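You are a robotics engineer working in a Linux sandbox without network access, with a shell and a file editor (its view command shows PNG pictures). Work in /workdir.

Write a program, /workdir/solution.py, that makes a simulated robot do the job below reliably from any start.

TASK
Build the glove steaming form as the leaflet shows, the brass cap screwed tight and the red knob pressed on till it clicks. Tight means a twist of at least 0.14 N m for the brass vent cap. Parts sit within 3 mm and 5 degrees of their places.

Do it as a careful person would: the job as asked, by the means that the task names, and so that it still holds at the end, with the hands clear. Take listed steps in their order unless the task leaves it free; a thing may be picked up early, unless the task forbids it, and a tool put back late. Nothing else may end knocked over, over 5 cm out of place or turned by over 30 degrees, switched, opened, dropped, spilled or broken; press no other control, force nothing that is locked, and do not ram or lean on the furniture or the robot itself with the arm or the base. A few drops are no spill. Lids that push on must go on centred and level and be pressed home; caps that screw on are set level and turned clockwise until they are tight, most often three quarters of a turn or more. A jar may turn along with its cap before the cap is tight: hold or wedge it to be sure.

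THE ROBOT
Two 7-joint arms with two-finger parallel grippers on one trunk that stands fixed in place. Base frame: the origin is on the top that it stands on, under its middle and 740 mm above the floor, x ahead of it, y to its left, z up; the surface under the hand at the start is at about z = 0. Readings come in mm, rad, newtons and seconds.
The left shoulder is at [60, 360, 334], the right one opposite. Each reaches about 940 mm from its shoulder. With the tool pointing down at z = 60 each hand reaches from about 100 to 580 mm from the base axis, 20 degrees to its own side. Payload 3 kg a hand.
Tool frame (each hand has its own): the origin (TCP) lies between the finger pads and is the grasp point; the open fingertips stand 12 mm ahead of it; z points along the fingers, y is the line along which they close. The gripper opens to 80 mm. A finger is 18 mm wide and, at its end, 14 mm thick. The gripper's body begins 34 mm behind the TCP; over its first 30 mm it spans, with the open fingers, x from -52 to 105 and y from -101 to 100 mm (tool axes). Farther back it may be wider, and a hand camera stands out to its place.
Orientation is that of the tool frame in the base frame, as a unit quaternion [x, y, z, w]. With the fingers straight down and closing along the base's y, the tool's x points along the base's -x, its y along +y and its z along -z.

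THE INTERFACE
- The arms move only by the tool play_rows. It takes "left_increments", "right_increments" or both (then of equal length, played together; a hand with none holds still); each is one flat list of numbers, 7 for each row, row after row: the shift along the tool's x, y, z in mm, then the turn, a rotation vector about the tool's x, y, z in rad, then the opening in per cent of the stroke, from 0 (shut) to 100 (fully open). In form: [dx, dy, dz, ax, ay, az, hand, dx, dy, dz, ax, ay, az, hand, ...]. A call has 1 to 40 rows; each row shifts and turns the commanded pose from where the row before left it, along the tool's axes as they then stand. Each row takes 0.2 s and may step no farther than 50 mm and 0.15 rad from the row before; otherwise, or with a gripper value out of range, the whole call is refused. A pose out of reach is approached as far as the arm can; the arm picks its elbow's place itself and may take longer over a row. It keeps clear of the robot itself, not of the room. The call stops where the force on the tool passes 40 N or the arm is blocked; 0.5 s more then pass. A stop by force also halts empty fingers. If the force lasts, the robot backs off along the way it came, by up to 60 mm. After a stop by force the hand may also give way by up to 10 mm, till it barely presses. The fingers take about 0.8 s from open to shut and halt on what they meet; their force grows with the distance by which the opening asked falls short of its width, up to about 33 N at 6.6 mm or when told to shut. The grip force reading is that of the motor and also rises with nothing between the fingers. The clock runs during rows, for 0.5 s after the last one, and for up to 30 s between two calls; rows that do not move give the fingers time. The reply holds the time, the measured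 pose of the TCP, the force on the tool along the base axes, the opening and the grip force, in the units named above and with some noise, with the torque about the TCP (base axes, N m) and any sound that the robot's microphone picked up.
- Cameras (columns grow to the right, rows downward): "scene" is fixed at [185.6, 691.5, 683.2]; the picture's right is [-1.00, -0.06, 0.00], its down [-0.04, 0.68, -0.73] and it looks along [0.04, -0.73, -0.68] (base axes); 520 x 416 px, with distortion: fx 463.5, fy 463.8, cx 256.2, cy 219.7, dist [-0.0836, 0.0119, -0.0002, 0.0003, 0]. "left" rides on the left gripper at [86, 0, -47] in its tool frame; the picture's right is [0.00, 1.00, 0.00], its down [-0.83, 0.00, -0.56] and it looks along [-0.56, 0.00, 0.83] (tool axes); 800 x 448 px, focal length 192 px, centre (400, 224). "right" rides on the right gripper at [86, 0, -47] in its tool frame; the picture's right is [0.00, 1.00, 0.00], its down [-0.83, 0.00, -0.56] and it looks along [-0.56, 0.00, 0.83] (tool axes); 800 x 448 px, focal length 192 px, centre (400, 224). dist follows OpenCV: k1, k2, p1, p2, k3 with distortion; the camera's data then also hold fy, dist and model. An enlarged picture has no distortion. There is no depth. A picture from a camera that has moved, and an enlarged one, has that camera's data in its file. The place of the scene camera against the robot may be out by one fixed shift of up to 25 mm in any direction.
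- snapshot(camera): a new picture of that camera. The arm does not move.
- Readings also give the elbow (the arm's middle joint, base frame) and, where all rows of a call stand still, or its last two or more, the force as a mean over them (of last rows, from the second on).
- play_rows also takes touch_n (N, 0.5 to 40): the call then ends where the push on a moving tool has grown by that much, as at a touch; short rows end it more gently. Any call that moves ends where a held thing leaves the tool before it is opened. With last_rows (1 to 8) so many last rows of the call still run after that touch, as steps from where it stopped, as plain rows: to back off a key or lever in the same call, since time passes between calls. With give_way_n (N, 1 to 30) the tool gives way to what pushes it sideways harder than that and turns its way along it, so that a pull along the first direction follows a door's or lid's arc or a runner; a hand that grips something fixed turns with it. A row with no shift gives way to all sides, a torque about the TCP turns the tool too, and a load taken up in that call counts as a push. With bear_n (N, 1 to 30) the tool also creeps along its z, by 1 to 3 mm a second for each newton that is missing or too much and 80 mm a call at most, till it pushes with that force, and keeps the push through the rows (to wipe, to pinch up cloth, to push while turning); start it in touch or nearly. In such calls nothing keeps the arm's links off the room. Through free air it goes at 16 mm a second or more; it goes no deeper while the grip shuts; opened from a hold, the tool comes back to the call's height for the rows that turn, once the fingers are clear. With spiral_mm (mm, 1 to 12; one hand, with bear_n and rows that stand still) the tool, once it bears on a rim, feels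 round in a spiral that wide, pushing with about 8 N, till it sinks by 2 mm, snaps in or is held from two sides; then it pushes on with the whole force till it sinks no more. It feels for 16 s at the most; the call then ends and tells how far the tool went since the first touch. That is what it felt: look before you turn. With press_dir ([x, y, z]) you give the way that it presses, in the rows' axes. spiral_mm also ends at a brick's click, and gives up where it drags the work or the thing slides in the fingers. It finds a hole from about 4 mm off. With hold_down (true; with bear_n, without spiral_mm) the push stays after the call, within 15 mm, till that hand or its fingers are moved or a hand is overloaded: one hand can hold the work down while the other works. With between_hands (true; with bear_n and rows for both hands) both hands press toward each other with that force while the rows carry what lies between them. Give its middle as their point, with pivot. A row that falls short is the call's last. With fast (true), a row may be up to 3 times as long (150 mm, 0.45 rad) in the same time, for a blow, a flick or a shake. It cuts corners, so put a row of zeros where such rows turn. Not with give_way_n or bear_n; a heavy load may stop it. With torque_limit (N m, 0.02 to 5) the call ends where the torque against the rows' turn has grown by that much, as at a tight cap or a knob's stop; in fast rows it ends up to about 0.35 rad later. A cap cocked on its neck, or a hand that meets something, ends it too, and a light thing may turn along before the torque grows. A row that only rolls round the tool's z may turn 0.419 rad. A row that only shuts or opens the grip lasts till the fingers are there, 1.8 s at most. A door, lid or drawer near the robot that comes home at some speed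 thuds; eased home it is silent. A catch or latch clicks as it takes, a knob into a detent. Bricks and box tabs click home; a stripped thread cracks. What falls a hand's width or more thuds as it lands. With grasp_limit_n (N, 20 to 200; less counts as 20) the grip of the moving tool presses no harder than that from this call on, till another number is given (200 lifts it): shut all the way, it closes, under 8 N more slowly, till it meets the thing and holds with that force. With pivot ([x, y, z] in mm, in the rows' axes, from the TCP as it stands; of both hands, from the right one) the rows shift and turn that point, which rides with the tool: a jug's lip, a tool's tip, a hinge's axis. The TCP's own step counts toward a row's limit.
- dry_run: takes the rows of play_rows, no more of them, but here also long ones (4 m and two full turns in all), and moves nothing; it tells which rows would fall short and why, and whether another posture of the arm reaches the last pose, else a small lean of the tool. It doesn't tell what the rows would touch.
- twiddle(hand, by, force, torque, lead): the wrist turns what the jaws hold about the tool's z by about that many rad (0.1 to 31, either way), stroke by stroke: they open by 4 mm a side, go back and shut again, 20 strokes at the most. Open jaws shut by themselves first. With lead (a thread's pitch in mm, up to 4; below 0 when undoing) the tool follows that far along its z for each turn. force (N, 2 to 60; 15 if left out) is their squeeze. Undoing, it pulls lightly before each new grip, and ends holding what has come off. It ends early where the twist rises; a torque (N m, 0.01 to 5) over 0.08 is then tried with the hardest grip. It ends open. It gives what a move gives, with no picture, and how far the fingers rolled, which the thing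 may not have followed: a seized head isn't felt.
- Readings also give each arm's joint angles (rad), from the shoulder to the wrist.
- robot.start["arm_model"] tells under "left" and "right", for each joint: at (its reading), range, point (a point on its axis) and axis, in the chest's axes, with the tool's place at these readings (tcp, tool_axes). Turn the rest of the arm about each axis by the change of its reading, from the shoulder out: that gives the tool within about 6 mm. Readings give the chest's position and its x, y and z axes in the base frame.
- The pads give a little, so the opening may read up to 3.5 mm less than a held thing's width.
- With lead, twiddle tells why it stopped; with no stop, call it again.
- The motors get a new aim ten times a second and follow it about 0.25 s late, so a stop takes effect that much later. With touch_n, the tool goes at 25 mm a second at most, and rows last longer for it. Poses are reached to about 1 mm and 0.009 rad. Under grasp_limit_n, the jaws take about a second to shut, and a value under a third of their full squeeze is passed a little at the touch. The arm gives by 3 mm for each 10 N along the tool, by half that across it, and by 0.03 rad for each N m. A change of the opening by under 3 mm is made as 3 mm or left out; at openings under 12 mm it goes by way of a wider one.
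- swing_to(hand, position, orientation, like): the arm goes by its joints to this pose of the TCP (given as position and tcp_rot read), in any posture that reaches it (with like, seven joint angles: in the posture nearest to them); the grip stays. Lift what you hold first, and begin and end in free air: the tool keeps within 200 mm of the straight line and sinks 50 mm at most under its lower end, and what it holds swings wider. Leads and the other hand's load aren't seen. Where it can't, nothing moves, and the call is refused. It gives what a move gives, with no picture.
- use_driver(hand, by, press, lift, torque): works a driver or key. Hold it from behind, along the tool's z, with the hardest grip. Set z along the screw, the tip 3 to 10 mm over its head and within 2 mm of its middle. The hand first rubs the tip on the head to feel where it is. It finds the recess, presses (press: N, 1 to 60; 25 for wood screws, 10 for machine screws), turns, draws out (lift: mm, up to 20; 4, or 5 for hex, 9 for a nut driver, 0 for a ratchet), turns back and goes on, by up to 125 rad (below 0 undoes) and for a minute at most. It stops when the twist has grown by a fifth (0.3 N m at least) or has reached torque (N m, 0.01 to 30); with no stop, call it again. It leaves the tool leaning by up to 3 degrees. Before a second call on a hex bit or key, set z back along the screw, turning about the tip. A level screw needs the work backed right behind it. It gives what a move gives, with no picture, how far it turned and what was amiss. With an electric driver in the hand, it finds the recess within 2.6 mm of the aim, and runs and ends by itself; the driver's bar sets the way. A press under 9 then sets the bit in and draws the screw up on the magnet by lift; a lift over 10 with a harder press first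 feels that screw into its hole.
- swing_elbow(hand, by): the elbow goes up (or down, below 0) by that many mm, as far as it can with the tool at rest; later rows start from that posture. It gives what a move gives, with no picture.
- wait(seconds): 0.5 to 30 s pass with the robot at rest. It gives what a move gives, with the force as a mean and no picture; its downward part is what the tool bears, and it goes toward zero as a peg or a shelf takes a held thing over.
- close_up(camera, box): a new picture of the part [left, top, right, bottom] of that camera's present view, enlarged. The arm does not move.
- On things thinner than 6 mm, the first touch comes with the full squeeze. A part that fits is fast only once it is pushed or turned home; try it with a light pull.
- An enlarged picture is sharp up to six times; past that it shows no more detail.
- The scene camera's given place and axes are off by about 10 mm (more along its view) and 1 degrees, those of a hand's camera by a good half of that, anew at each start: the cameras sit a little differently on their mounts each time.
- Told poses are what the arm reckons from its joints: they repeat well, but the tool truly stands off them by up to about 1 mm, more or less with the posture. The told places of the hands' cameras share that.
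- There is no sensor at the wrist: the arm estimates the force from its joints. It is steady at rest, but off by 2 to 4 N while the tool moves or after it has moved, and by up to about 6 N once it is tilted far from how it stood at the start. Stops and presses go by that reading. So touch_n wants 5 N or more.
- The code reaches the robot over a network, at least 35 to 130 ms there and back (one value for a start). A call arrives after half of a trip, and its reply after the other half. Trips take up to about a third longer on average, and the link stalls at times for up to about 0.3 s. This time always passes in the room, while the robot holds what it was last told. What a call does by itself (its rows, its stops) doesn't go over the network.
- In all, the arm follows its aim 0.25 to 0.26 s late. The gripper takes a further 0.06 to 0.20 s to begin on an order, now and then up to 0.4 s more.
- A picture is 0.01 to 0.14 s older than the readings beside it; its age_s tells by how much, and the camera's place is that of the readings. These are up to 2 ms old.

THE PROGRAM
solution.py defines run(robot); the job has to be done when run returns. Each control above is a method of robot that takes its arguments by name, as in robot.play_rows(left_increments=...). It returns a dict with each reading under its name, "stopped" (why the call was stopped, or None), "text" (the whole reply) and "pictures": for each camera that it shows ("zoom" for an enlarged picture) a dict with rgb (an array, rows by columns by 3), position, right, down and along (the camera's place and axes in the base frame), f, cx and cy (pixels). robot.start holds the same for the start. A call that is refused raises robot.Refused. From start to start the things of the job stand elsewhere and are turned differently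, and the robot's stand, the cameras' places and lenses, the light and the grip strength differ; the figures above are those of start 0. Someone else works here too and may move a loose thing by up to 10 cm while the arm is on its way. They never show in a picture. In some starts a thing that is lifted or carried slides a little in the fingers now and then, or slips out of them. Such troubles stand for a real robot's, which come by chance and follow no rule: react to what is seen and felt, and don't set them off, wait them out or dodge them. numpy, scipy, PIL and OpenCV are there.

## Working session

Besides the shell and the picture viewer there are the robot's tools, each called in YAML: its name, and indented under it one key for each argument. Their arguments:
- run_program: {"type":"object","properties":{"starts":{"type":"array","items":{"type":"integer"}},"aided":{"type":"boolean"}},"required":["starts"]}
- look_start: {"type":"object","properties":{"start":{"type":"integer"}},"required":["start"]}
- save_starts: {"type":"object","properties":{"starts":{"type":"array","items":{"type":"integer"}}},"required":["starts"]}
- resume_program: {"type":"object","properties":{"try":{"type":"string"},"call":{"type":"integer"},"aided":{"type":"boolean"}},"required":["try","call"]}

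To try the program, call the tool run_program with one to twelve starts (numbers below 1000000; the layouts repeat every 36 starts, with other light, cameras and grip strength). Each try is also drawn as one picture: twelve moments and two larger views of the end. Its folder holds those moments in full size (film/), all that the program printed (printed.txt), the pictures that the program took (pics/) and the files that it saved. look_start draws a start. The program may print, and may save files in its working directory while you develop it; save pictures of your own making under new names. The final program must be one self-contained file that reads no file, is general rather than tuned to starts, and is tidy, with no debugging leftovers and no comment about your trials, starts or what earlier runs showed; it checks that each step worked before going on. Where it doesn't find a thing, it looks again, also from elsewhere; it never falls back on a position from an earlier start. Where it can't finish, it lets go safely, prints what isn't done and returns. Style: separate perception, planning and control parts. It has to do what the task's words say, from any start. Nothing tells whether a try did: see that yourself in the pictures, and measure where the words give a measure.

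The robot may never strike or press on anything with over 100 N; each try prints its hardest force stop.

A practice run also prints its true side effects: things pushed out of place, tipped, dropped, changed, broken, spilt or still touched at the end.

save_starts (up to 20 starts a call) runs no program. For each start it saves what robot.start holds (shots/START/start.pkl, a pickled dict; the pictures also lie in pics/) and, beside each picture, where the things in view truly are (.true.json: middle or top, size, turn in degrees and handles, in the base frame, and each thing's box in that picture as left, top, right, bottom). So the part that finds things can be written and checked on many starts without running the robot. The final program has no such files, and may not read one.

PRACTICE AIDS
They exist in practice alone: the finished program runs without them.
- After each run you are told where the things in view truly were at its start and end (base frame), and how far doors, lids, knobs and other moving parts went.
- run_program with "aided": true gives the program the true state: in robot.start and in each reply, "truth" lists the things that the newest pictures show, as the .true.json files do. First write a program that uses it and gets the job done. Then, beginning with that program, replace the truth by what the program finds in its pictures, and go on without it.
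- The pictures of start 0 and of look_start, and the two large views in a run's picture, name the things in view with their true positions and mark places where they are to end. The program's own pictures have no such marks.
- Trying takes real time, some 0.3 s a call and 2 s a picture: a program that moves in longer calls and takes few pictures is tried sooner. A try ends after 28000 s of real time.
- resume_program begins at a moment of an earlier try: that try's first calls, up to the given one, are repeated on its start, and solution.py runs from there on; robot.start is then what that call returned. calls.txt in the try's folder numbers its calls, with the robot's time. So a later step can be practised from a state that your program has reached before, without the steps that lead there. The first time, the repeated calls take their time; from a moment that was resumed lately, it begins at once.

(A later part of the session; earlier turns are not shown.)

```bash
cd /workdir; cat src/g_room.py src/i_control.py
```

```text
# =============================================================================
# Planning: clearance and ways for one arm
# =============================================================================

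# The table, its far rim and the camera pole; and how far the robot keeps its hands from the feet of its arms.
FIXTURES = solid((0, 0, -500), (4000, 4000, 1000)) + solid((1200, 0, 250), (1000, 4000, 500)) + POLE
ARM_KEEP_OUT = [part for y in (-355, 355) for part in rod(61, y, 0, 390, 198)]

# Spheres (x, y, z, radius) that cover the gripper's body and camera, in the tool's frame.
BODY_SPHERES = np.array(
    [(x, y, -41, 7) for x in (-13, 13) for y in np.linspace(-94, 94, 15)]
    + [(0, y, -56, 22) for y in np.linspace(-80, 80, 9)] + [(0, y, -80, 31) for y in np.linspace(-70, 70, 7)]
    + [(x, y, -93, 12) for x in (-14, 14) for y in (-89, 89)]
    + [(x, y, z, 8) for x in (-44, -32) for y in (-8, 8) for z in (-53, -73)]
    + [(91.7, y, -65.3, 17) for y in (-4, 4)] + [(70, 0, -78, 14), (52, 0, -86, 14), (35, 0, -94, 14)]
    + [(0, 0, -128, 45)] + [(-k, side * k, -130, 26) for k in (30, 50) for side in (-1, 1)], float)
JAW_SPHERES = np.array([(x, y, z, 4.5) for x in (-4.3, 4.3) for y in (4.5, 10) for z in (-1.5, 7.5)]
                       + [(x * side, y, z, r) for side in (-1, 1) for x, y, z, r in
                          ((4.5, 14.5, -10, 5.5), (5, 19.5, -18.5, 5.5), (4, 19.5, -28, 7))])
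NO_LOAD = np.zeros((0, 4))
FAR = 40.0          # a clearance beyond which more does not count


def jaw_spheres(opening):
    spheres = JAW_SPHERES + (0, opening / 2, 0, 0)
    return np.vstack([spheres, spheres * (1, -1, 1, 1)])


def load_spheres(shape, frame):
    """Spheres that outline a part held at a pose in the tool's frame."""
    edges = shape.edges[::max(1, len(shape.edges) // 30)]
    return np.c_[carry(frame, edges[:, :3]), edges[:, 6] + 1]


def arm_solids(arm, joints):
    """An arm with its gripper, as something for the other arm to keep well clear of."""
    links = arm.links(joints)
    tool = links[6] @ arm.tool
    solids = [part for centre, radius in zip(arm.spheres(links), ARM_SPHERES[:, 4] + 25)
              for part in solid(centre, [2 * radius] * 3, radius, radius)]
    return solids + placed(tool, solid((0, 0, -70), (110, 204, 160), 20) + solid((70, 0, -75), (80, 30, 56)))


def gap(solids, centres, radii):
    if not len(radii):
        return np.full(centres.shape[:-2], FAR)
    return np.minimum((distance(solids, centres, FAR + radii.max()) - radii).min(-1), FAR)


def sphere_gap(centres, radii, others, other_radii):
    lengths = np.linalg.norm(centres[..., :, None, :] - others[..., None, :, :], axis=-1)
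    return (lengths - radii[:, None] - other_radii).min((-1, -2))


def crowding(clearance, wanted):
    """A cost that rises as a clearance shrinks, and is infinite once it is gone."""
    with np.errstate(invalid="ignore"):
        return np.where(clearance > 0, np.clip(1 - clearance / wanted, 0, 1) ** 2, np.inf)


class Room:
    """The free space of one arm among the given solids."""

    def __init__(self, arm, solids):
        self.arm, self.solids = arm, FIXTURES + solids

    def jaw_gap(self, tools, opening, load=NO_LOAD, more=()):
        spheres = np.vstack([jaw_spheres(opening), load])
        return gap(self.solids + ARM_FEET + list(more), carry(tools, spheres[:, :3]), spheres[:, 3])

    def body_gap(self, tools, more=()):
        centres = carry(tools, BODY_SPHERES[:, :3])
        return gap(self.solids + ARM_FEET + ARM_KEEP_OUT + list(more), centres, BODY_SPHERES[:, 3])

    def arm_gap(self, joints):
        """Clearance of the arm's links from the room, and of its far end and forearm from its own upper arm."""
        links = self.arm.links(joints)
        centres, radii = self.arm.spheres(links), ARM_SPHERES[:, 4]
        outer = np.r_[4:len(radii)]
        room = np.minimum(gap(self.solids, centres[..., outer, :], radii[outer]),
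                          gap(ARM_FEET, centres[..., 15:, :], radii[15:]))
        large = BODY_SPHERES[BODY_SPHERES[:, 3] > 15]
        far = np.concatenate([centres[..., -6:, :], carry(links[..., 6, :, :] @ self.arm.tool, large[:, :3])], -2)
        own = sphere_gap(far, np.r_[radii[-6:], large[:, 3]], centres[..., :9, :], radii[:9])
        folded = sphere_gap(centres[..., 18:24, :], radii[18:24] + 13, centres[..., :4, :], radii[:4])
        return np.minimum(room, np.minimum(own, folded))

    def blindness(self, eyes, point):
        """A cost for camera places that are too close to something, or from which a point is hidden."""
        rays = point + (eyes[:, None] - point) * np.linspace(0.1, 1, 16)[:, None]
        gaps = distance(self.solids, rays, FAR)
        return 2.0 * (gaps.min(1) < 1) + 6 * np.clip(1 - gaps[:, -1] / FAR, 0, 1) ** 2

    def strain(self, joints):
        """A cost for postures near a joint's end, stretched out or twisted."""
        slack = np.minimum(joints - self.arm.limits[:, 0], self.arm.limits[:, 1] - joints)
        cost = (3 * crowding(slack - 0.08, 0.45).sum(-1) + 3 * crowding(joints[..., 3] - 0.6, 0.4)
                + np.clip(joints[..., 0] - 1.0, 0, 0.2) * 3 + 0.15 * (np.abs(joints[..., 2]) + np.abs(joints[..., 4])))
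        return np.nan_to_num(cost, nan=np.inf, posinf=np.inf)

    def reach(self, tools, moves=(), near=None):
        """For each tool pose the cost of its best posture and that posture, such that the arm can
        go on from there through the moves (each a stack of tool poses, one for each of the first)."""
        joints = self.arm.postures(tools)
        cost = self.strain(joints)
        if near is not None:
            cost += 0.04 * np.nan_to_num(np.abs(joints - near).sum(-1))
        cost[cost > np.sort(cost, 1)[:, [29]]] = np.inf
        able = np.isfinite(cost)
        cost[able] += 2 * crowding(self.arm_gap(joints[able]) - 8, 30)
        order = np.argsort(cost, 1)[:, :5]
        joints, cost = np.take_along_axis(joints, order[..., None], 1), np.take_along_axis(cost, order, 1)
        rows, columns = np.nonzero(np.isfinite(cost))
        moved, worst = joints[rows, columns], np.zeros(len(rows))
        for targets in moves if len(rows) else ():
            before, moved = moved, self.arm.follow(moved, targets[rows])
            lost = ~(np.abs(moved - before).max(1) < 1.2)
            moved[lost] = before[lost]
            worst = np.maximum(worst, self.strain(moved) + 2 * crowding(self.arm_gap(moved) - 8, 30))
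            worst[lost] = np.inf
        cost[rows, columns] = np.maximum(cost[rows, columns], worst) + 0.1 * cost[rows, columns]
        best = cost.argmin(1)
        return cost.min(1), joints[np.arange(len(tools)), best]

    def swing_gap(self, joints, opening, load):
        tools = self.arm.forward(joints)
        return np.minimum(np.minimum(self.jaw_gap(tools, opening, load), self.body_gap(tools)), self.arm_gap(joints))

    def route(self, start, goal, opening, load=NO_LOAD):
        """Postures that lead from one posture to another, as clear of everything as can be; None if there are none."""
        for clearance, rounds in ((22.0, 16), (13.0, 30), (7.0, 60)):
            way = Router(self, np.array([start, goal]), opening, load, clearance).way(rounds)
            if way:
                return [stop for first, last in zip(way, way[1:]) for stop in self._split(first, last)]
        return None

    def _split(self, first, last):
        """A swing, halved until each piece keeps near its straight line."""
        shares = np.linspace(0, 1, 9)[:, None]
        places = self.arm.forward(first + shares * (last - first))[:, :3, 3]
        bow = np.linalg.norm(places - places[0] - shares * (places[-1] - places[0]), axis=1).max()
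        if bow < 110 and places[:, 2].min() > places[[0, -1], 2].min() - 25:
            return [last]
        return self._split(first, (first + last) / 2) + self._split((first + last) / 2, last)


class Router:
    """Searches for swings between two postures that keep a clearance; near the ends they need only not get closer."""

    SWAY = np.array([310, 310, 220, 250, 125, 140, 60])     # about how far each joint moves the arm, for each rad

    def __init__(self, room, ends, opening, load, clearance):
        self.arm, self.ends, self.clearance = room.arm, ends, clearance
        self.gaps = lambda joints: room.swing_gap(joints, opening, load)
        self.end_gaps = self.gaps(ends)

    def lengths(self, firsts, lasts):
        return np.linalg.norm((firsts[:, None] - lasts) * self.SWAY, axis=2)

    def free(self, joints):
        eased = self.end_gaps - 1.5 + (self.clearance / 80) ** 2 * np.abs(joints[:, None] - self.ends) @ self.SWAY
        return self.gaps(joints) > np.minimum(eased.min(1), self.clearance)

    def advance(self, firsts, lasts):
        """For each swing, the share of it that is free."""
        counts = (np.abs(lasts - firsts) @ self.SWAY / (0.8 * self.clearance)).astype(int) + 2
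        free = self.free(np.vstack([np.linspace(first, last, count + 1)[1:] for first, last, count in zip(firsts, lasts, counts)]))
        return np.array([np.cumprod(part).mean() for part in np.split(free, np.cumsum(counts)[:-1])])

    def way(self, rounds):
        """Straight across or over raised stops if that will do, or else by exploring."""
        tools = self.arm.forward(self.ends)
        raised = [self.arm.follow(self.ends, shifted(tools, rise * Z), 10) for rise in (50, 110, 190, 280)]
        stops = np.vstack(raised + [(first + last) / 2 for first, last in raised])
        stops = stops[self.arm.slack(stops) > 0.05]
        stops = np.vstack([self.ends, stops[self.free(stops)]])
        way = self.shortest(stops)
        chain = [] if way else self.explore(rounds)
        if chain:
            halves = np.add(chain[:-1], chain[1:]) / 2
            way = self.shortest(np.vstack([stops, chain[1:-1], halves])) or chain
        return way

    def shortest(self, stops):
        """The shortest free way from the first stop to the second; a swing is checked only once a way needs it."""
        lengths, checked = self.lengths(stops, stops) + 90, set()
        for _ in range(80):
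            before, way = dijkstra(lengths, indices=1, return_predecessors=True)[1], [0]
            while before[way[-1]] >= 0:
                way.append(before[way[-1]])
            if way[-1] != 1:
                break
            new = np.array([pair for pair in zip(way, way[1:]) if pair not in checked], int).reshape(-1, 2)
            checked.update(map(tuple, new))
            blocked = new[self.advance(*stops[new.T]) < 1] if len(new) else new
            if not len(blocked):
                return list(stops[way])
            lengths[blocked[:, 0], blocked[:, 1]] = lengths[blocked[:, 1], blocked[:, 0]] = np.inf
        return None

    def explore(self, rounds):
        """Grow a tree of free swings from each end till the two meet; returns the stops along them."""
        random, trees = np.random.default_rng(0), [[[end]] for end in self.ends]
        for _ in range(rounds):
            side = int(len(trees[1]) < len(trees[0]))
            tips = np.array([branch[-1] for branch in trees[side]])
            aims = tips[random.integers(len(tips), size=40)] + random.normal(0, 1, (40, 7)) * random.choice((30, 70, 150), (40, 1)) / self.SWAY
            grown = self.grow(trees[side], np.clip(aims, *(self.arm.limits + (0.08, -0.08)).T))
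            grown = [branch for branch, _ in grown if branch][:6]
            met = self.grow(trees[1 - side], np.array([branch[-1] for branch in grown])) if grown else []
            for branch, (other, arrived) in zip(grown, met):
                if arrived:
                    return (branch + other[-2::-1])[::1 - 2 * side]
        return None

    def grow(self, tree, aims):
        """Extend the nearest branch toward each aim; returns each new branch and whether it arrived."""
        tips = np.array([branch[-1] for branch in tree])
        lengths = self.lengths(aims, tips)
        nearest = lengths.argmin(1)
        shares = self.advance(tips[nearest], aims)
        shares = np.where(shares < 1, 0.7 * shares, 1.0)
        branches = [tree[index] + [tips[index] + share * (aim - tips[index])] if share * length > 15 or share == 1 else None
                    for index, share, aim, length in zip(nearest, shares, aims, lengths.min(1))]
        tree += [branch for branch in branches if branch]
        return list(zip(branches, shares == 1))


# =============================================================================
# Control: one arm
# =============================================================================

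DETAIL = 4.5                # pixels for each mm, at most, in a close look


class Trouble(Exception):
    """A step that did not work."""


class Lost(Trouble):
    """A thing that is not where it was last seen."""


class Hand:
    """The readings, moves and camera of one arm."""

    def __init__(self, robot, name):
        self.robot, self.name, self.mount = robot, name, MOUNT
        self.arm = Kinematics(robot.start, name)
        self.part = self.grip = None                    # what the hand holds, and how
        self.tries = 0                                  # how often it has tried to mount the part with this grip
        self.own_view = None                            # the camera's picture of the open fingers
        self._note(robot.start)
        self.order = min(100.0, self.width / 0.8)       # the opening last asked for, in per cent

    def _note(self, reply):
        self.tool = pose(reply[self.name + "_position"], Rotation.from_quat(reply[self.name + "_tcp_rot"]).as_matrix())
        self.joints = np.array(reply[self.name + "_joint angles"])
        self.width = reply[self.name + "_grip_width"]
        self.twist = reply[self.name + "_torque"][2]
        self.stopped, self.heard = reply.get("stopped"), str(reply.get("heard", ""))
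        return not self.stopped

    @property
    def held(self):
        """The pose of the part in the hand."""
        return self.tool @ inverse(self.grip.tool)

    @property
    def has_part(self):
        """Whether the opening still fits the part that was taken."""
        return -4.5 < self.width - self.grip.width < 3

    @property
    def load(self):
        return load_spheres(self.part.shape, inverse(self.grip.tool)) if self.part else NO_LOAD

    @property
    def jaws(self):
        return placed(self.tool, jaw_solids(self.width))

    @property
    def holding(self):
        """The solids of the part in the hand."""
        return placed(self.held, self.part.shape.solids) if self.part else []

    def _flat(self, steps):
        return {self.name + "_increments": [float(value) for step in steps for value in (*step, self.order)]}

    def play(self, steps, **options):
        """Play rows; False if they were stopped."""
        return all(self._note(self.robot.play_rows(**self._flat(steps[first:first + 40]), **options))
                   for first in range(0, len(steps), 40))

    def _steps(self, targets, pace, spin=0.12):
        steps, here = [], self.tool
        for target in targets:
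            whole = difference(here, target)
            count = int(max(np.linalg.norm(whole[:3]) / pace, np.linalg.norm(whole[3:5]) / 0.08, abs(whole[5]) / spin)) + 1
            for there in between(here, target, np.arange(1, count + 1) / count):
                steps.append(difference(here, there))
                here = there
        return steps

    def try_move(self, *targets, pace=25.0, spin=0.12, **options):
        """Go along straight lines through the tool poses, by so many mm a row; False if the move was stopped."""
        return self.play(self._steps(targets, pace, spin), **options)

    def move(self, *targets, **options):
        if not self.try_move(*targets, **options):
            raise Trouble(f"the {self.name} hand was stopped: {self.stopped}")

    def settle(self, target):
        """Go to a tool pose as exactly as the arm can."""
        for _ in range(3):
            self.move(target, pace=15.0)
            if np.linalg.norm(difference(self.tool, target) * (1, 1, 1, 50, 50, 50)) < 0.4:
                break

    def ease(self, target, pace=5.0):
        """Go down to a tool pose, feeling for anything in the way; False if something is."""
        if not self.try_move(shifted(target, Z), pace=pace, touch_n=10):
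            return False
        self.settle(target)
        return True

    def rise(self, height, **options):
        self.move(shifted(self.tool, (0, 0, height)), **options)

    def twiddle(self, angle):
        """One clockwise stroke on a cap; False if it met the twist of a tight one."""
        free = self._note(self.robot.twiddle(hand=self.name, by=float(angle), force=15, torque=0.2, lead=1.5))
        self.order = self.width / 0.8
        return free

    def bear(self, force, **options):
        """Press straight down with a force."""
        return self.play([np.zeros(6)] * 8, bear_n=force, press_dir=(-self.tool[2, :3]).tolist(), **options)

    def can_reach(self, *targets):
        return "every row is in reach" in self.robot.dry_run(**self._flat(self._steps(targets, 20.0)))["text"]

    def open_to(self, width, **options):
        self.order = float(np.clip(width / 0.8, 0, 100))
        self.play([np.zeros(6)], **options)

    def shut(self, force=200):
        self.open_to(0, grasp_limit_n=force)

    def swing(self, joints, halvings=2):
        """Go to a posture. Where the robot refuses the swing, go half way first, and the last piece by rows."""
        tool = self.arm.forward(joints)
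        try:
            if not self._note(self.robot.swing_to(hand=self.name, position=tool[:3, 3].tolist(), like=joints.tolist(),
                                                  orientation=Rotation.from_matrix(tool[:3, :3]).as_quat().tolist())):
                raise Trouble(f"the {self.name} arm was stopped: {self.stopped}")
        except self.robot.Refused:
            if halvings:
                self.swing((self.joints + joints) / 2, halvings - 1)
                self.swing(joints, halvings - 1)
            else:
                self.move(*self.arm.forward(np.linspace(self.joints, joints, 5)[1:]))

    def wait(self, seconds=0.5):
        self._note(self.robot.wait(seconds=seconds))

    def _shot(self, left, top, zoom):
        width, height = WIDTH / zoom, HEIGHT / zoom
        left, top = float(np.clip(left, 0, WIDTH - width)), float(np.clip(top, 0, HEIGHT - height))
        return self.robot.close_up(camera=self.name, box=[left, top, left + width, top + height])["pictures"]["zoom"]

    def overview(self):
        """Four enlarged pictures of what lies beyond the fingers, joined into one."""
        zoom = 3.5
        shots = [[self._shot(WIDTH / 2 + column * WIDTH / zoom, 52 + row * HEIGHT / zoom, zoom) for column in (-1, 0)]
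                 for row in (0, 1)]
        rgb = join(*(join(left["rgb"], right["rgb"], 1) for left, right in shots), 0)
        return Picture({**shots[0][0], "rgb": rgb}, self.tool[:3, 3], self.mount, self.jaws + self.holding)

    def look(self, points, border, near=()):
        """An enlarged picture of these points, with at least so many mm around them."""
        local = carry(inverse(self.tool @ self.mount), np.atleast_2d(points))
        depth = np.maximum(local[:, 2:], 30.0)
        pixels, around = local[:, :2] / depth * FOCAL + (WIDTH / 2, HEIGHT / 2), border * FOCAL / depth
        low, high = np.maximum((pixels - around).min(0), 0), np.minimum((pixels + around).max(0), (WIDTH, HEIGHT))
        zoom = np.clip(min(*(WIDTH, HEIGHT) / np.maximum(high - low, 1), DETAIL * depth.mean() / FOCAL), 1.0, 6.0)
        return Picture(self._shot(*(low + high - np.array((WIDTH, HEIGHT)) / zoom) / 2, zoom), self.tool[:3, 3], self.mount, near)

    def calibrate(self):
        """Find the camera's true place on the tool; False if the fingers did not show clearly."""
        self.own_view = Picture(self._shot(210, 235, 2.1), self.tool[:3, 3], MOUNT)
        found = find_mount(self.own_view, self.width)
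        self.mount = inverse(found.frame) @ self.own_view.frame
        return found.share > 0.75
```

```bash
cd /workdir; cat src/h_grasps.py
```

```text
# =============================================================================
# Planning: grips, and where to take and to set a part
# =============================================================================

PAD_MIDDLE = 3.0            # how far the middle of the pads lies ahead of the TCP
FINGERTIP = 12.0            # how far the fingertips stand ahead of the TCP
HOVER = 60.0                # the height above a grip from which the hand goes straight down
SPINS = np.radians(np.arange(0, 360, 15))
TILTS = (0, 15, -15, 30, -30, 45, -45, 60, -60)
STROKES = np.radians((80, 55, 35))      # how far the wrist may turn the cap at a time
TURNS_NEEDED = {"upright": 0, "slanted": 1, "lying": 1, "lying back": 1, "on end": 1, "on end back": 1,
                "upside down": 2, "flat": 2, "flat back": 2, "leaning": 3}          # till a part stands upright
LEEWAY = 40.0, np.radians(22)           # how far the base or the rack may be shifted and turned to make room


class Grip:
    """A way to hold a part: the tool's pose in the part's frame, the width held, and how awkward it is.

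    The fingers come down at the start pose. Where that differs, they slide or turn the part as they shut."""

    def __init__(self, tool, width, opening, cost=0.0, start=None):
        self.tool, self.width, self.opening, self.cost = tool, width, min(opening, 80.0), cost
        self.start = tool if start is None else start

    def at(self, tool):
        return Grip(tool, self.width, self.opening)


def grip_at(point, width, tilt, spin=0, cost=0.0, play=18.0, roll=0, aside=0.0, skew=0):
    """The grip with the pads' middle at a point of the part. Angles are in degrees; a tilt above zero has the camera on top."""
    tilt, spin, roll, skew = np.radians((tilt, spin, roll, skew))
    pads = pose(point, turn(Z, spin) @ turn(Y, tilt) @ DOWN @ turn(Z, roll))
    tool, start = pads @ pose(-PAD_MIDDLE * Z), None
    if aside or skew:
        start = pose(point, turn(X, skew)) @ pose(np.negative(point)) @ tool @ pose(aside * Y)
        play += width / np.cos(skew) - width + 18 * abs(np.tan(skew)) + 2 * abs(aside)
    return Grip(tool, width, width + play, cost + (abs(tilt) * 4 / np.pi + 0.6) * (tilt != 0) + 0.2 * (tilt < 0), start)


def over_table(size, tilt):
    """How far from the axis of a lying round part the pads' middle must be for their corners to clear the table."""
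    corner = 9 * (abs(np.sin(np.radians(tilt))) + abs(np.cos(np.radians(tilt))))
    return np.sign(tilt) * max(0.0, corner + 3 - size / 2)


def digit_grips(size, length, rest):
    if rest == "upright":
        grips = [grip_at((0, 0, length - depth), size, tilt, cost=cost) for depth, cost in ((26, 0), (17, 0.4))
                 for tilt in TILTS + (52, -52, 75, 90)]
        return grips + [grip_at((over_table(size, tilt), 0, length - 24), size, tilt, cost=2) for tilt in (37, 45, 60, 75, -52, -60)]
    steep = (60, 75, 90, 110, 125, -60, -75, -90, -110, -125)
    ways = [(depth, tilt, {"cost": cost, "play": play}) for depth, cost, play in ((24, 0, 18), (17, 0.8, 10), (42, 1.5, 10))
            for tilt in (37, 45, -52) + steep]
    ways += [(depth, tilt, {"cost": 3, "play": 7, "aside": aside}) for depth in (24, 40, 15) for aside in (-20, 20) for tilt in steep]
    ways += [(depth, tilt, {"cost": 2 + skew / 15, "play": 7, "skew": side * skew})
             for depth, skew in ((18, 22), (29, 22), (29, 35), (30, 45)) for side in (-1, 1) for tilt in steep]
    grips = [grip_at((over_table(size, tilt), 0, length - depth), size, tilt, **options) for depth, tilt, options in ways]
    return grips + [grip_at((over_table(size, tilt), 0, length / 2), length, tilt, cost=5, roll=90) for tilt in (90, -90) if length < 72]


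def disc_grips(size, height, rest):
    low = height / 2 + 3.5
    if rest == "lying":
        return [grip_at((over_table(size, tilt), 0, low + 1), size, tilt) for tilt in (45, 55, 62, 70, 80, 90, -45, -55, -75, -90)]
    if rest == "upside down":
        return [grip_at((0, 0, height - 15), size, side * tilt) for tilt in (127, 135, 143, 150, 158, 180) for side in (1, -1)]
    grips = [grip_at((0, 0, low + rise), size, tilt, cost=rise / 3) for rise in (0, 2.5, 5, 7)
             for tilt in TILTS + (37, -37, 53) if rise < 3 or abs(tilt) > 20]
    return grips + [grip_at((0, 0, low + rise), size, tilt, cost=2 + rise / 3, play=8, aside=side * (36 - size / 2))
                    for rise, tilts in ((1, (0, 15)), (4, (30, 45, 50, -22, -30)), (6.5, (50, 55, -30))) for tilt in tilts for side in (-1, 1)]


def cuff_grips(rest):
    if rest == "upright":
        grips = [grip_at((x, 0, 40.5), 32, tilt, spin, cost) for x, cost in ((0, 0), (-12, 2), (12, 2))
                 for tilt in TILTS for spin in (0, 180)]
        return grips + [grip_at((0, 0, 40.5), 64, tilt, spin, 2.5) for tilt in TILTS for spin in (90, 270)]
    if rest == "upside down":
        return [grip_at((0, 0, 12), 66, side * tilt, spin) for tilt in (125, 135, 145, 160, 180) for side in (1, -1) for spin in (90, 270)]
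    ways = [(0, 65, 90)] if "lying" in rest else [(-14, 33, 0), (14, 33, 0)]
    return [grip_at((x, 0, z), width, tilt, spin + half) for x, width, spin in ways for half in (0, 180)
            for z, tilts in ((36, (45, 60, 67, 74)), (29, (82, -50, -60, -75, -90))) for tilt in tilts]


def palm_grips(rest):
    if rest in ("upright", "slanted"):
        return [grip_at((x, 0, z), 24, tilt, spin, cost) for x, z, cost in ((-4, 66, 0), (-22, 66, 1), (16, 66, 1), (-4, 75, 1))
                for tilt in TILTS for spin in (0, 180)]
    if rest in ("lying", "upside down"):
        height, tilts = (62, (37, 45, 60, 90)) if rest == "lying" else (24, (125, 135, 145))
        return [grip_at((-24, 0, height), 24, side * tilt, spin) for tilt in tilts for side in (1, -1) for spin in (0, 180)]
    # Lying flat it is too wide for the jaws: they pinch the wedge under the thumb's socket.
    face = pose((-61, 0, 33.6), turn(Y, np.radians(20)) @ turn(X, -np.pi / 2 if rest == "flat" else np.pi / 2))
    return [Grip(face @ grip_at((0, 0, 1.5 * (tilt != 0)), 20, tilt, spin).tool, 20, 30, abs(tilt) / 10)
            for tilt in (0, 15, -15) for spin in (0, 180)]


def grips_for(kind, rest):
    if kind in DIGITS:
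        return digit_grips(*DIGITS[kind], rest)
    if kind in DISCS:
        return disc_grips(DISCS[kind], SHAPES[kind].height, rest)
    return cuff_grips(rest) if kind == "cuff" else palm_grips(rest)


GRIPS = {(kind, rest): grips_for(kind, rest) for kind in RESTS for rest in RESTS[kind]}
GRIPS.update({(kind, "leaning"): [grip for rest in RESTS[kind] for grip in GRIPS[kind, rest]] for kind in RESTS})
GRIPS["base", "upright"] = [grip_at((-0.5, POST_ROW, 86), 39, tilt, spin) for tilt in TILTS for spin in (90, 270)]
GRIPS["rack", "upright"] = [grip_at((x, 0, 16), 50, tilt, spin, abs(x) / 100) for x in (-105, -45, 0, 45, 105)
                            for tilt in (0, 30, -30, 45, -45, 55, 65) for spin in (0, 180)]


def spun(thing, frame):
    """The poses that a part may have at a place: a round one may be turned at will."""
    return frame @ pose(rotation=turn(Z, SPINS)) if thing.round else frame[None]


def tipped(thing, frames, grip):
    """Poses that lean a little off these, toward or away from the hand; let go in one, a part rights itself."""
    frames = np.concatenate([frames @ grip.tool @ pose(rotation=turn(Y, angle)) @ inverse(grip.tool) for angle in (-0.2, 0.2)])
    return shifted(frames, np.outer([-Thing(thing.kind, frame).gap([]) for frame in frames], Z))


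class Station:
    """Where a hand works: the tool's pose, the part's pose, and the posture from which it comes down by the rise."""

    def __init__(self, cost=np.inf, tool=None, part=None, rise=0.0, joints=None):
        self.cost, self.tool, self.part, self.rise, self.joints = cost, tool, part, rise, joints
        self.stroke = self.opening = 0.0            # for turning, and for pressing
        self.rest = part                            # the part's pose once it is let go


def best_station(room, thing, frames, grip, rise, sight, near=None, path=()):
    """The best of a part's poses at which the hand can come down by the rise, shut or open, and go up again.

    sight gives a height above the station, and a point that the camera should see from there;
    path gives further poses for the tool to pass, in its own frame at the station."""
    tools = frames @ grip.start
    cost = np.where(tools[:, 2, 2] < 0.1, 0.0, np.inf)
    own = placed(frames[0], thing.shape.solids)
    onward = [tools @ step for step in path]
    lifts = [shifted(tools, height * Z) for height in np.linspace(0, rise, int(rise / 18) + 2)]
    for index, each in enumerate(lifts + onward):
        able = np.isfinite(cost)
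        jaws = np.minimum(room.jaw_gap(each[able], grip.opening), room.jaw_gap(each[able], grip.width) + 1)
        body = room.body_gap(each[able], own if index < len(lifts) else ())
        cost[able] = np.maximum(cost[able], 1.5 * crowding(jaws - 0.7, 5) + 3 * crowding(body - 1.5, 10))
        if np.isinf(cost).all():
            return Station()
    if grip.start is not grip.tool:
        load = load_spheres(thing.shape, inverse(grip.tool))
        cost += crowding(gap(room.solids[1:] + ARM_FEET, carry(tools, load[:, :3]), load[:, 3]) + 1, 5)
    able = np.flatnonzero(np.isfinite(cost))
    if not len(able):
        return Station()
    cost[able] += room.blindness(carry(tools[able], MOUNT[:3, 3]) + sight[0] * Z, sight[1])
    moves = [each[able] for each in [lifts[len(lifts) // 2], tools] + onward[2::3]]
    strain, joints = room.reach(lifts[-1][able], moves, near)
    best = np.argmin(cost[able] + strain)
    return Station(cost[able][best] + strain[best], tools[able][best], frames[able][best], rise, joints[best])


def pick_station(room, thing, grip, path=()):
    return best_station(room, thing, spun(thing, thing.frame), grip, HOVER, (HOVER, thing.middle), path=path)


def place_station(room, thing, grip, goal, near=None):
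    held = Grip(grip.tool, grip.width, min(grip.width + 12, grip.opening))
    sight = (goal.travel + 4, goal.frame[:3, 3] + (goal.travel + 6) * Z)
    frames = spun(thing, goal.frame)
    station = best_station(room, thing, frames, held, goal.travel + 35, sight, near)
    if station.cost > 3 and not goal.final and thing.kind in TWINS and not thing.upright:
        leaning = best_station(room, thing, tipped(thing, frames, grip), held, 35, sight, near)
        leaning.cost += 1.5
        station = min(station, leaning, key=lambda each: each.cost)
    station.rest = goal.frame
    return station


def screw_station(room, cap, near):
    """From where to turn the cap, and by how much at a time."""
    stations = []
    for stroke in STROKES:
        path = pose(rotation=turn(Z, np.linspace(0, stroke, 10)[1:]))
        station = best_station(room, cap, spun(cap, cap.frame), Grip(pose(15.5 * Z, DOWN), 28, 40), 45, (45, cap.middle), near, path)
        station.cost, station.stroke = station.cost + 2 / stroke, stroke
        stations.append(station)
    return min(stations, key=lambda station: station.cost)


def press_station(room, thing, near):
    """From where to press on the top of a part with the fingertips."""
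    opening = 18.0 * (thing.kind == "cuff")         # astride the posts
    grip = Grip(pose((thing.shape.height + FINGERTIP) * Z, DOWN), opening, opening)
    station = best_station(room, thing, thing.frame @ pose(rotation=turn(Z, SPINS)), grip, 45, (45, thing.middle), near)
    station.opening = opening
    return station


def resting_places(room, thing, rest, spots, count=3):
    """Poses for a part that is to rest in a certain way, at the most open spots of the table."""
    room_at = np.minimum(*(distance(room.solids[1:] + ARM_FEET, spots + z * Z, 150.0) + z / 2 for z in (0, 50)))
    merit = room_at - 0.08 * np.linalg.norm(spots - (320, 0, 15), axis=1)
    angles = [0.0] if thing.round and rest == "upright" else SPINS[::3]
    frames = []
    for _ in range(count):
        spot = spots[merit.argmax()]
        merit[np.linalg.norm(spots - spot, axis=1) < 110] = -np.inf
        frames += [pose((*spot[:2], 0), turn(Z, angle)) @ RESTS[thing.kind][rest] for angle in angles]
    return frames


def useful_rests(thing):
    """The ways of resting from which a part can be brought to the form, the best first."""
    if thing.kind in DIGITS:
        return ["lying"]
    return ["upright"] if thing.upright else [rest for rest in ("upright", "lying", "lying back") if rest in RESTS[thing.kind]]


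class Goal:
    """Where a thing is to go, how deep it slides in there, and whether that is its place on the form."""

    def __init__(self, frame, travel=0.0, final=False):
        self.frame, self.travel, self.final = frame, travel, final


class Transfer:
    """One hand's plan to take a thing and set it at a goal."""

    def __init__(self, cost=np.inf, thing=None, hand=None, grip=None, pick=None, goal=None):
        self.cost, self.thing, self.hand, self.grip, self.pick, self.goal = cost, thing, hand, grip, pick, goal


class Carrier:
    """Finds how the hands can move one thing through the given rooms."""

    def __init__(self, rooms, thing, spots, handicap, banned):
        self.rooms, self.thing, self.spots, self._picks = rooms, thing, spots, {}
        self.choices = sorted(((grip.cost + handicap[hand], hand, grip) for hand in rooms for grip in GRIPS[thing.kind, thing.rest]
                               if (hand, grip) not in banned), key=lambda choice: choice[0])

    def pick(self, hand, grip):
        if (hand, grip) not in self._picks:
            self._picks[hand, grip] = pick_station(self.rooms[hand], self.thing, grip)
        return self._picks[hand, grip]

    def direct(self, goal, limit=np.inf):
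        """The cheapest transfer by either hand that costs less than the limit."""
        best = Transfer()
        for cost, hand, grip in self.choices:
            if cost + 0.3 < limit and cost + self.pick(hand, grip).cost < limit:
                pick = self.pick(hand, grip)
                cost += pick.cost + place_station(self.rooms[hand], self.thing, grip, goal, pick.joints).cost
                if cost < limit:
                    best, limit = Transfer(cost, self.thing, hand, grip, pick, goal), cost
        return best

    def endings(self, goal, rest):
        """The hands and grips that can set the part at a goal once it rests in a certain way, the cheapest first."""
        choices = [(grip.cost + place_station(room, self.thing, grip, goal).cost, hand, grip)
                   for hand, room in self.rooms.items() for grip in GRIPS[self.thing.kind, rest] if grip.start is grip.tool]
        return sorted((choice for choice in choices if choice[0] < np.inf), key=lambda choice: choice[0])[:24]

    def cheapest_pick(self, choices, thing):
        best = np.inf
        for cost, hand, grip in choices:
            if cost + 0.3 < best:
                best = min(best, cost + pick_station(self.rooms[hand], thing, grip).cost)
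        return best

    def hardship(self, goal):
        """How awkward it is at best to take the part, plus how awkward to set it."""
        taking = self.cheapest_pick(self.choices, self.thing)
        return taking if taking == np.inf else taking + (self.endings(goal, useful_rests(self.thing)[0]) + [(np.inf,)])[0][0]

    def places(self, rest):
        return resting_places(self.rooms[HANDS[0]], self.thing, rest, self.spots)

    def cheapest(self, frames, limit=np.inf):
        best = Transfer(limit)
        for frame in frames:
            best = min(best, self.direct(Goal(frame), best.cost), key=lambda plan: plan.cost)
        return best

    def aside(self):
        """A transfer to any free spot."""
        return self.cheapest(self.places(useful_rests(self.thing)[0])[::1 if self.thing.kind in DISCS else 3], 14.0)

    def onward(self):
        """A transfer after which a fallen part is nearer to upright, or at least lies in the open."""
        now = self.thing.rest
        for rest in sorted(RESTS[self.thing.kind], key=TURNS_NEEDED.get):
            frames = self.places(rest)
            cramped = min(np.linalg.norm(carry(frame, self.thing.shape.middle) - self.thing.middle) for frame in frames) > 30
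            plan = self.cheapest(frames) if TURNS_NEEDED[rest] < TURNS_NEEDED[now] or rest == now and cramped else Transfer()
            if plan.hand:
                return plan
        return Transfer()

    def toward(self, goal):
        """The transfer to a goal; or where that is awkward, to a free spot from which it is easier."""
        best = self.direct(goal)
        total = best.cost
        for rest in useful_rests(self.thing) if total > 8 and any(each.cost < np.inf for each in self._picks.values()) else ():
            endings = self.endings(goal, rest)
            onward = [(self.cheapest_pick(endings, Thing(self.thing.kind, frame)) + 3, frame) for frame in self.places(rest)]
            for second, frame in sorted(onward, key=lambda pair: pair[0]):
                first = self.direct(Goal(frame), 2 * (total - second - 0.3)) if second < total else Transfer()
                if first.hand:
                    best, total = first, first.cost / 2 + second
        return best

    def drag(self, frame):
        """The cheapest way to drag the thing over the table to a pose."""
        best, way = Transfer(), between(self.thing.frame, frame, np.linspace(0, 1, 7)[1:])
        for cost, hand, grip in self.choices:
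            if cost + self.pick(hand, grip).cost < best.cost:
                pick = pick_station(self.rooms[hand], self.thing, grip, inverse(self.thing.frame @ grip.tool) @ way @ grip.tool)
                best = min(best, Transfer(cost + pick.cost, self.thing, hand, grip, pick, Goal(frame)), key=lambda plan: plan.cost)
        return best


class Planner:
    """Decides what to move next, so that a part gets to its place."""

    def __init__(self, world, arms):
        self.world, self.arms = world, arms
        self.parks = {hand: Room(arm, []).reach(pose([(200, arm.side * 700, 420)], turn(Z, arm.side * 1.1) @ DOWN))[1][0]
                      for hand, arm in arms.items()}
        self.parked = {hand: arm_solids(arms[other], self.parks[other]) for hand, other in (HANDS, HANDS[::-1])}
        self.banned, self.dragged, self.favourite = set(), set(), HANDS[0]

    def room(self, hand, *without):
        """A hand's free space once the other one is out of the way."""
        return Room(self.arms[hand], self.world.solids(*without) + self.parked[hand])

    def carrier(self, thing, *gone):
        handicap = {hand: 0.7 * (hand != self.favourite) + sum(banned == hand for banned, _ in self.banned) for hand in HANDS}
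        return Carrier({hand: self.room(hand, thing, *gone) for hand in HANDS}, thing, self.world.spots, handicap, self.banned)

    def goal(self, seat, travel):
        return Goal(self.world.base.frame @ pose(seat), travel, True)

    def viewpoint(self, hand, x, y):
        """The posture with a hand's camera high over a place, looking at the table's middle strip."""
        pitch = np.arcsin(-MOUNT[0, 2]) - np.arctan2(370 - x, 470)
        tools = pose((x, y, 470), turn(Z, np.radians([0, -15, 15])) @ turn(Y, pitch) @ DOWN) @ pose(-MOUNT[:3, 3])
        costs, joints = self.room(hand).reach(tools)
        return joints[np.argmin(costs + (0, 1, 1))]

    def put_down(self, hand, part, grip, near, goal=None):
        """The station at which a held part can be set on the table: at a goal, or else anywhere."""
        room, rests = self.room(hand), useful_rests(part) + ["lying"] * (not part.upright)
        goals = [goal] * bool(goal) + [Goal(frame) for rest in rests for frame in resting_places(room, part, rest, self.world.spots)]
        best = Station()
        for goal in goals:
            if best.cost > 6:
                best = min(best, place_station(room, part, grip, goal, near), key=lambda station: station.cost)
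        return best

    def plan(self, part, seat, travel):
        """The next transfer: of the part itself, or else of something that stands in its way."""
        def hardship(*gone):
            return self.carrier(part, *gone).hardship(self.goal(seat, travel))

        plan = self.carrier(part).toward(self.goal(seat, travel))
        if plan.cost < 10:
            return plan
        bound = hardship() - 1.5
        for blockers in self.blockers(part):
            cost = hardship(*blockers) + 1.5 * len(blockers) if bound > 6 else np.inf
            other = self.carrier(blockers[0]).aside() if cost < bound else Transfer()
            if other.hand:
                plan, bound = other, cost
        for thing in [thing for thing in self.world.loose if thing.kind == "rack"] + [self.world.base] * (len(self.world.mounted) < 4):
            if bound > 12 and (thing is self.world.base or hardship(thing, *self.world.riders(thing)) < bound - 4):
                drag = self.make_room(thing, hardship)
                if drag.cost < bound:
                    plan, bound = drag, drag.cost
        return plan if plan.hand else self.carrier(part).onward()

    def blockers(self, part):
        """Groups of parts that may be in the way to a part, each in the order in which to clear it."""
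        near = sorted((thing for thing in self.world.loose if thing.kind in RESTS and thing is not part),
                      key=lambda thing: np.linalg.norm(thing.middle - part.middle))
        return [[near[index] for index in group] for group in ([0], [1], [2], [0, 1], [0, 2], [0, 1, 2], [0, 1, 2, 3])
                if group[-1] < len(near)]

    def make_room(self, thing, hardship):
        """A small drag of the base or the rack, after which a part is easier to handle; each is dragged once at most."""
        riders, home = self.world.riders(thing), thing.frame
        others, carrier = self.world.solids(thing, *riders) + POLE + ARM_FEET, self.carrier(thing, *riders)
        carrier.thing = Thing(thing.kind, home, self.world.laden(thing, riders))
        frames = [shifted(home, LEEWAY[0] * turn(Z, way) @ X) @ pose(rotation=turn(Z, LEEWAY[1] * spin))
                  for way in SPINS[::3] for spin in (0, -1, 1) if thing.kind not in self.dragged]
        gaps = [distance(others, carry(between(home, frame, (0.5, 1)), thing.shape.edges[:, :3]), FAR).min() for frame in frames]
        best = Transfer()
        for index in np.argsort(gaps)[::-1]:
            drag = carrier.drag(frames[index]) if gaps[index] > 6 and best.cost > 9 else Transfer()
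            if drag.hand:
                self.world.move(thing, frames[index])
                drag.thing, drag.cost = thing, 3 + drag.cost / 2 + hardship()
                self.world.move(thing, home)
                best = min(best, drag, key=lambda plan: plan.cost)
        return best
```

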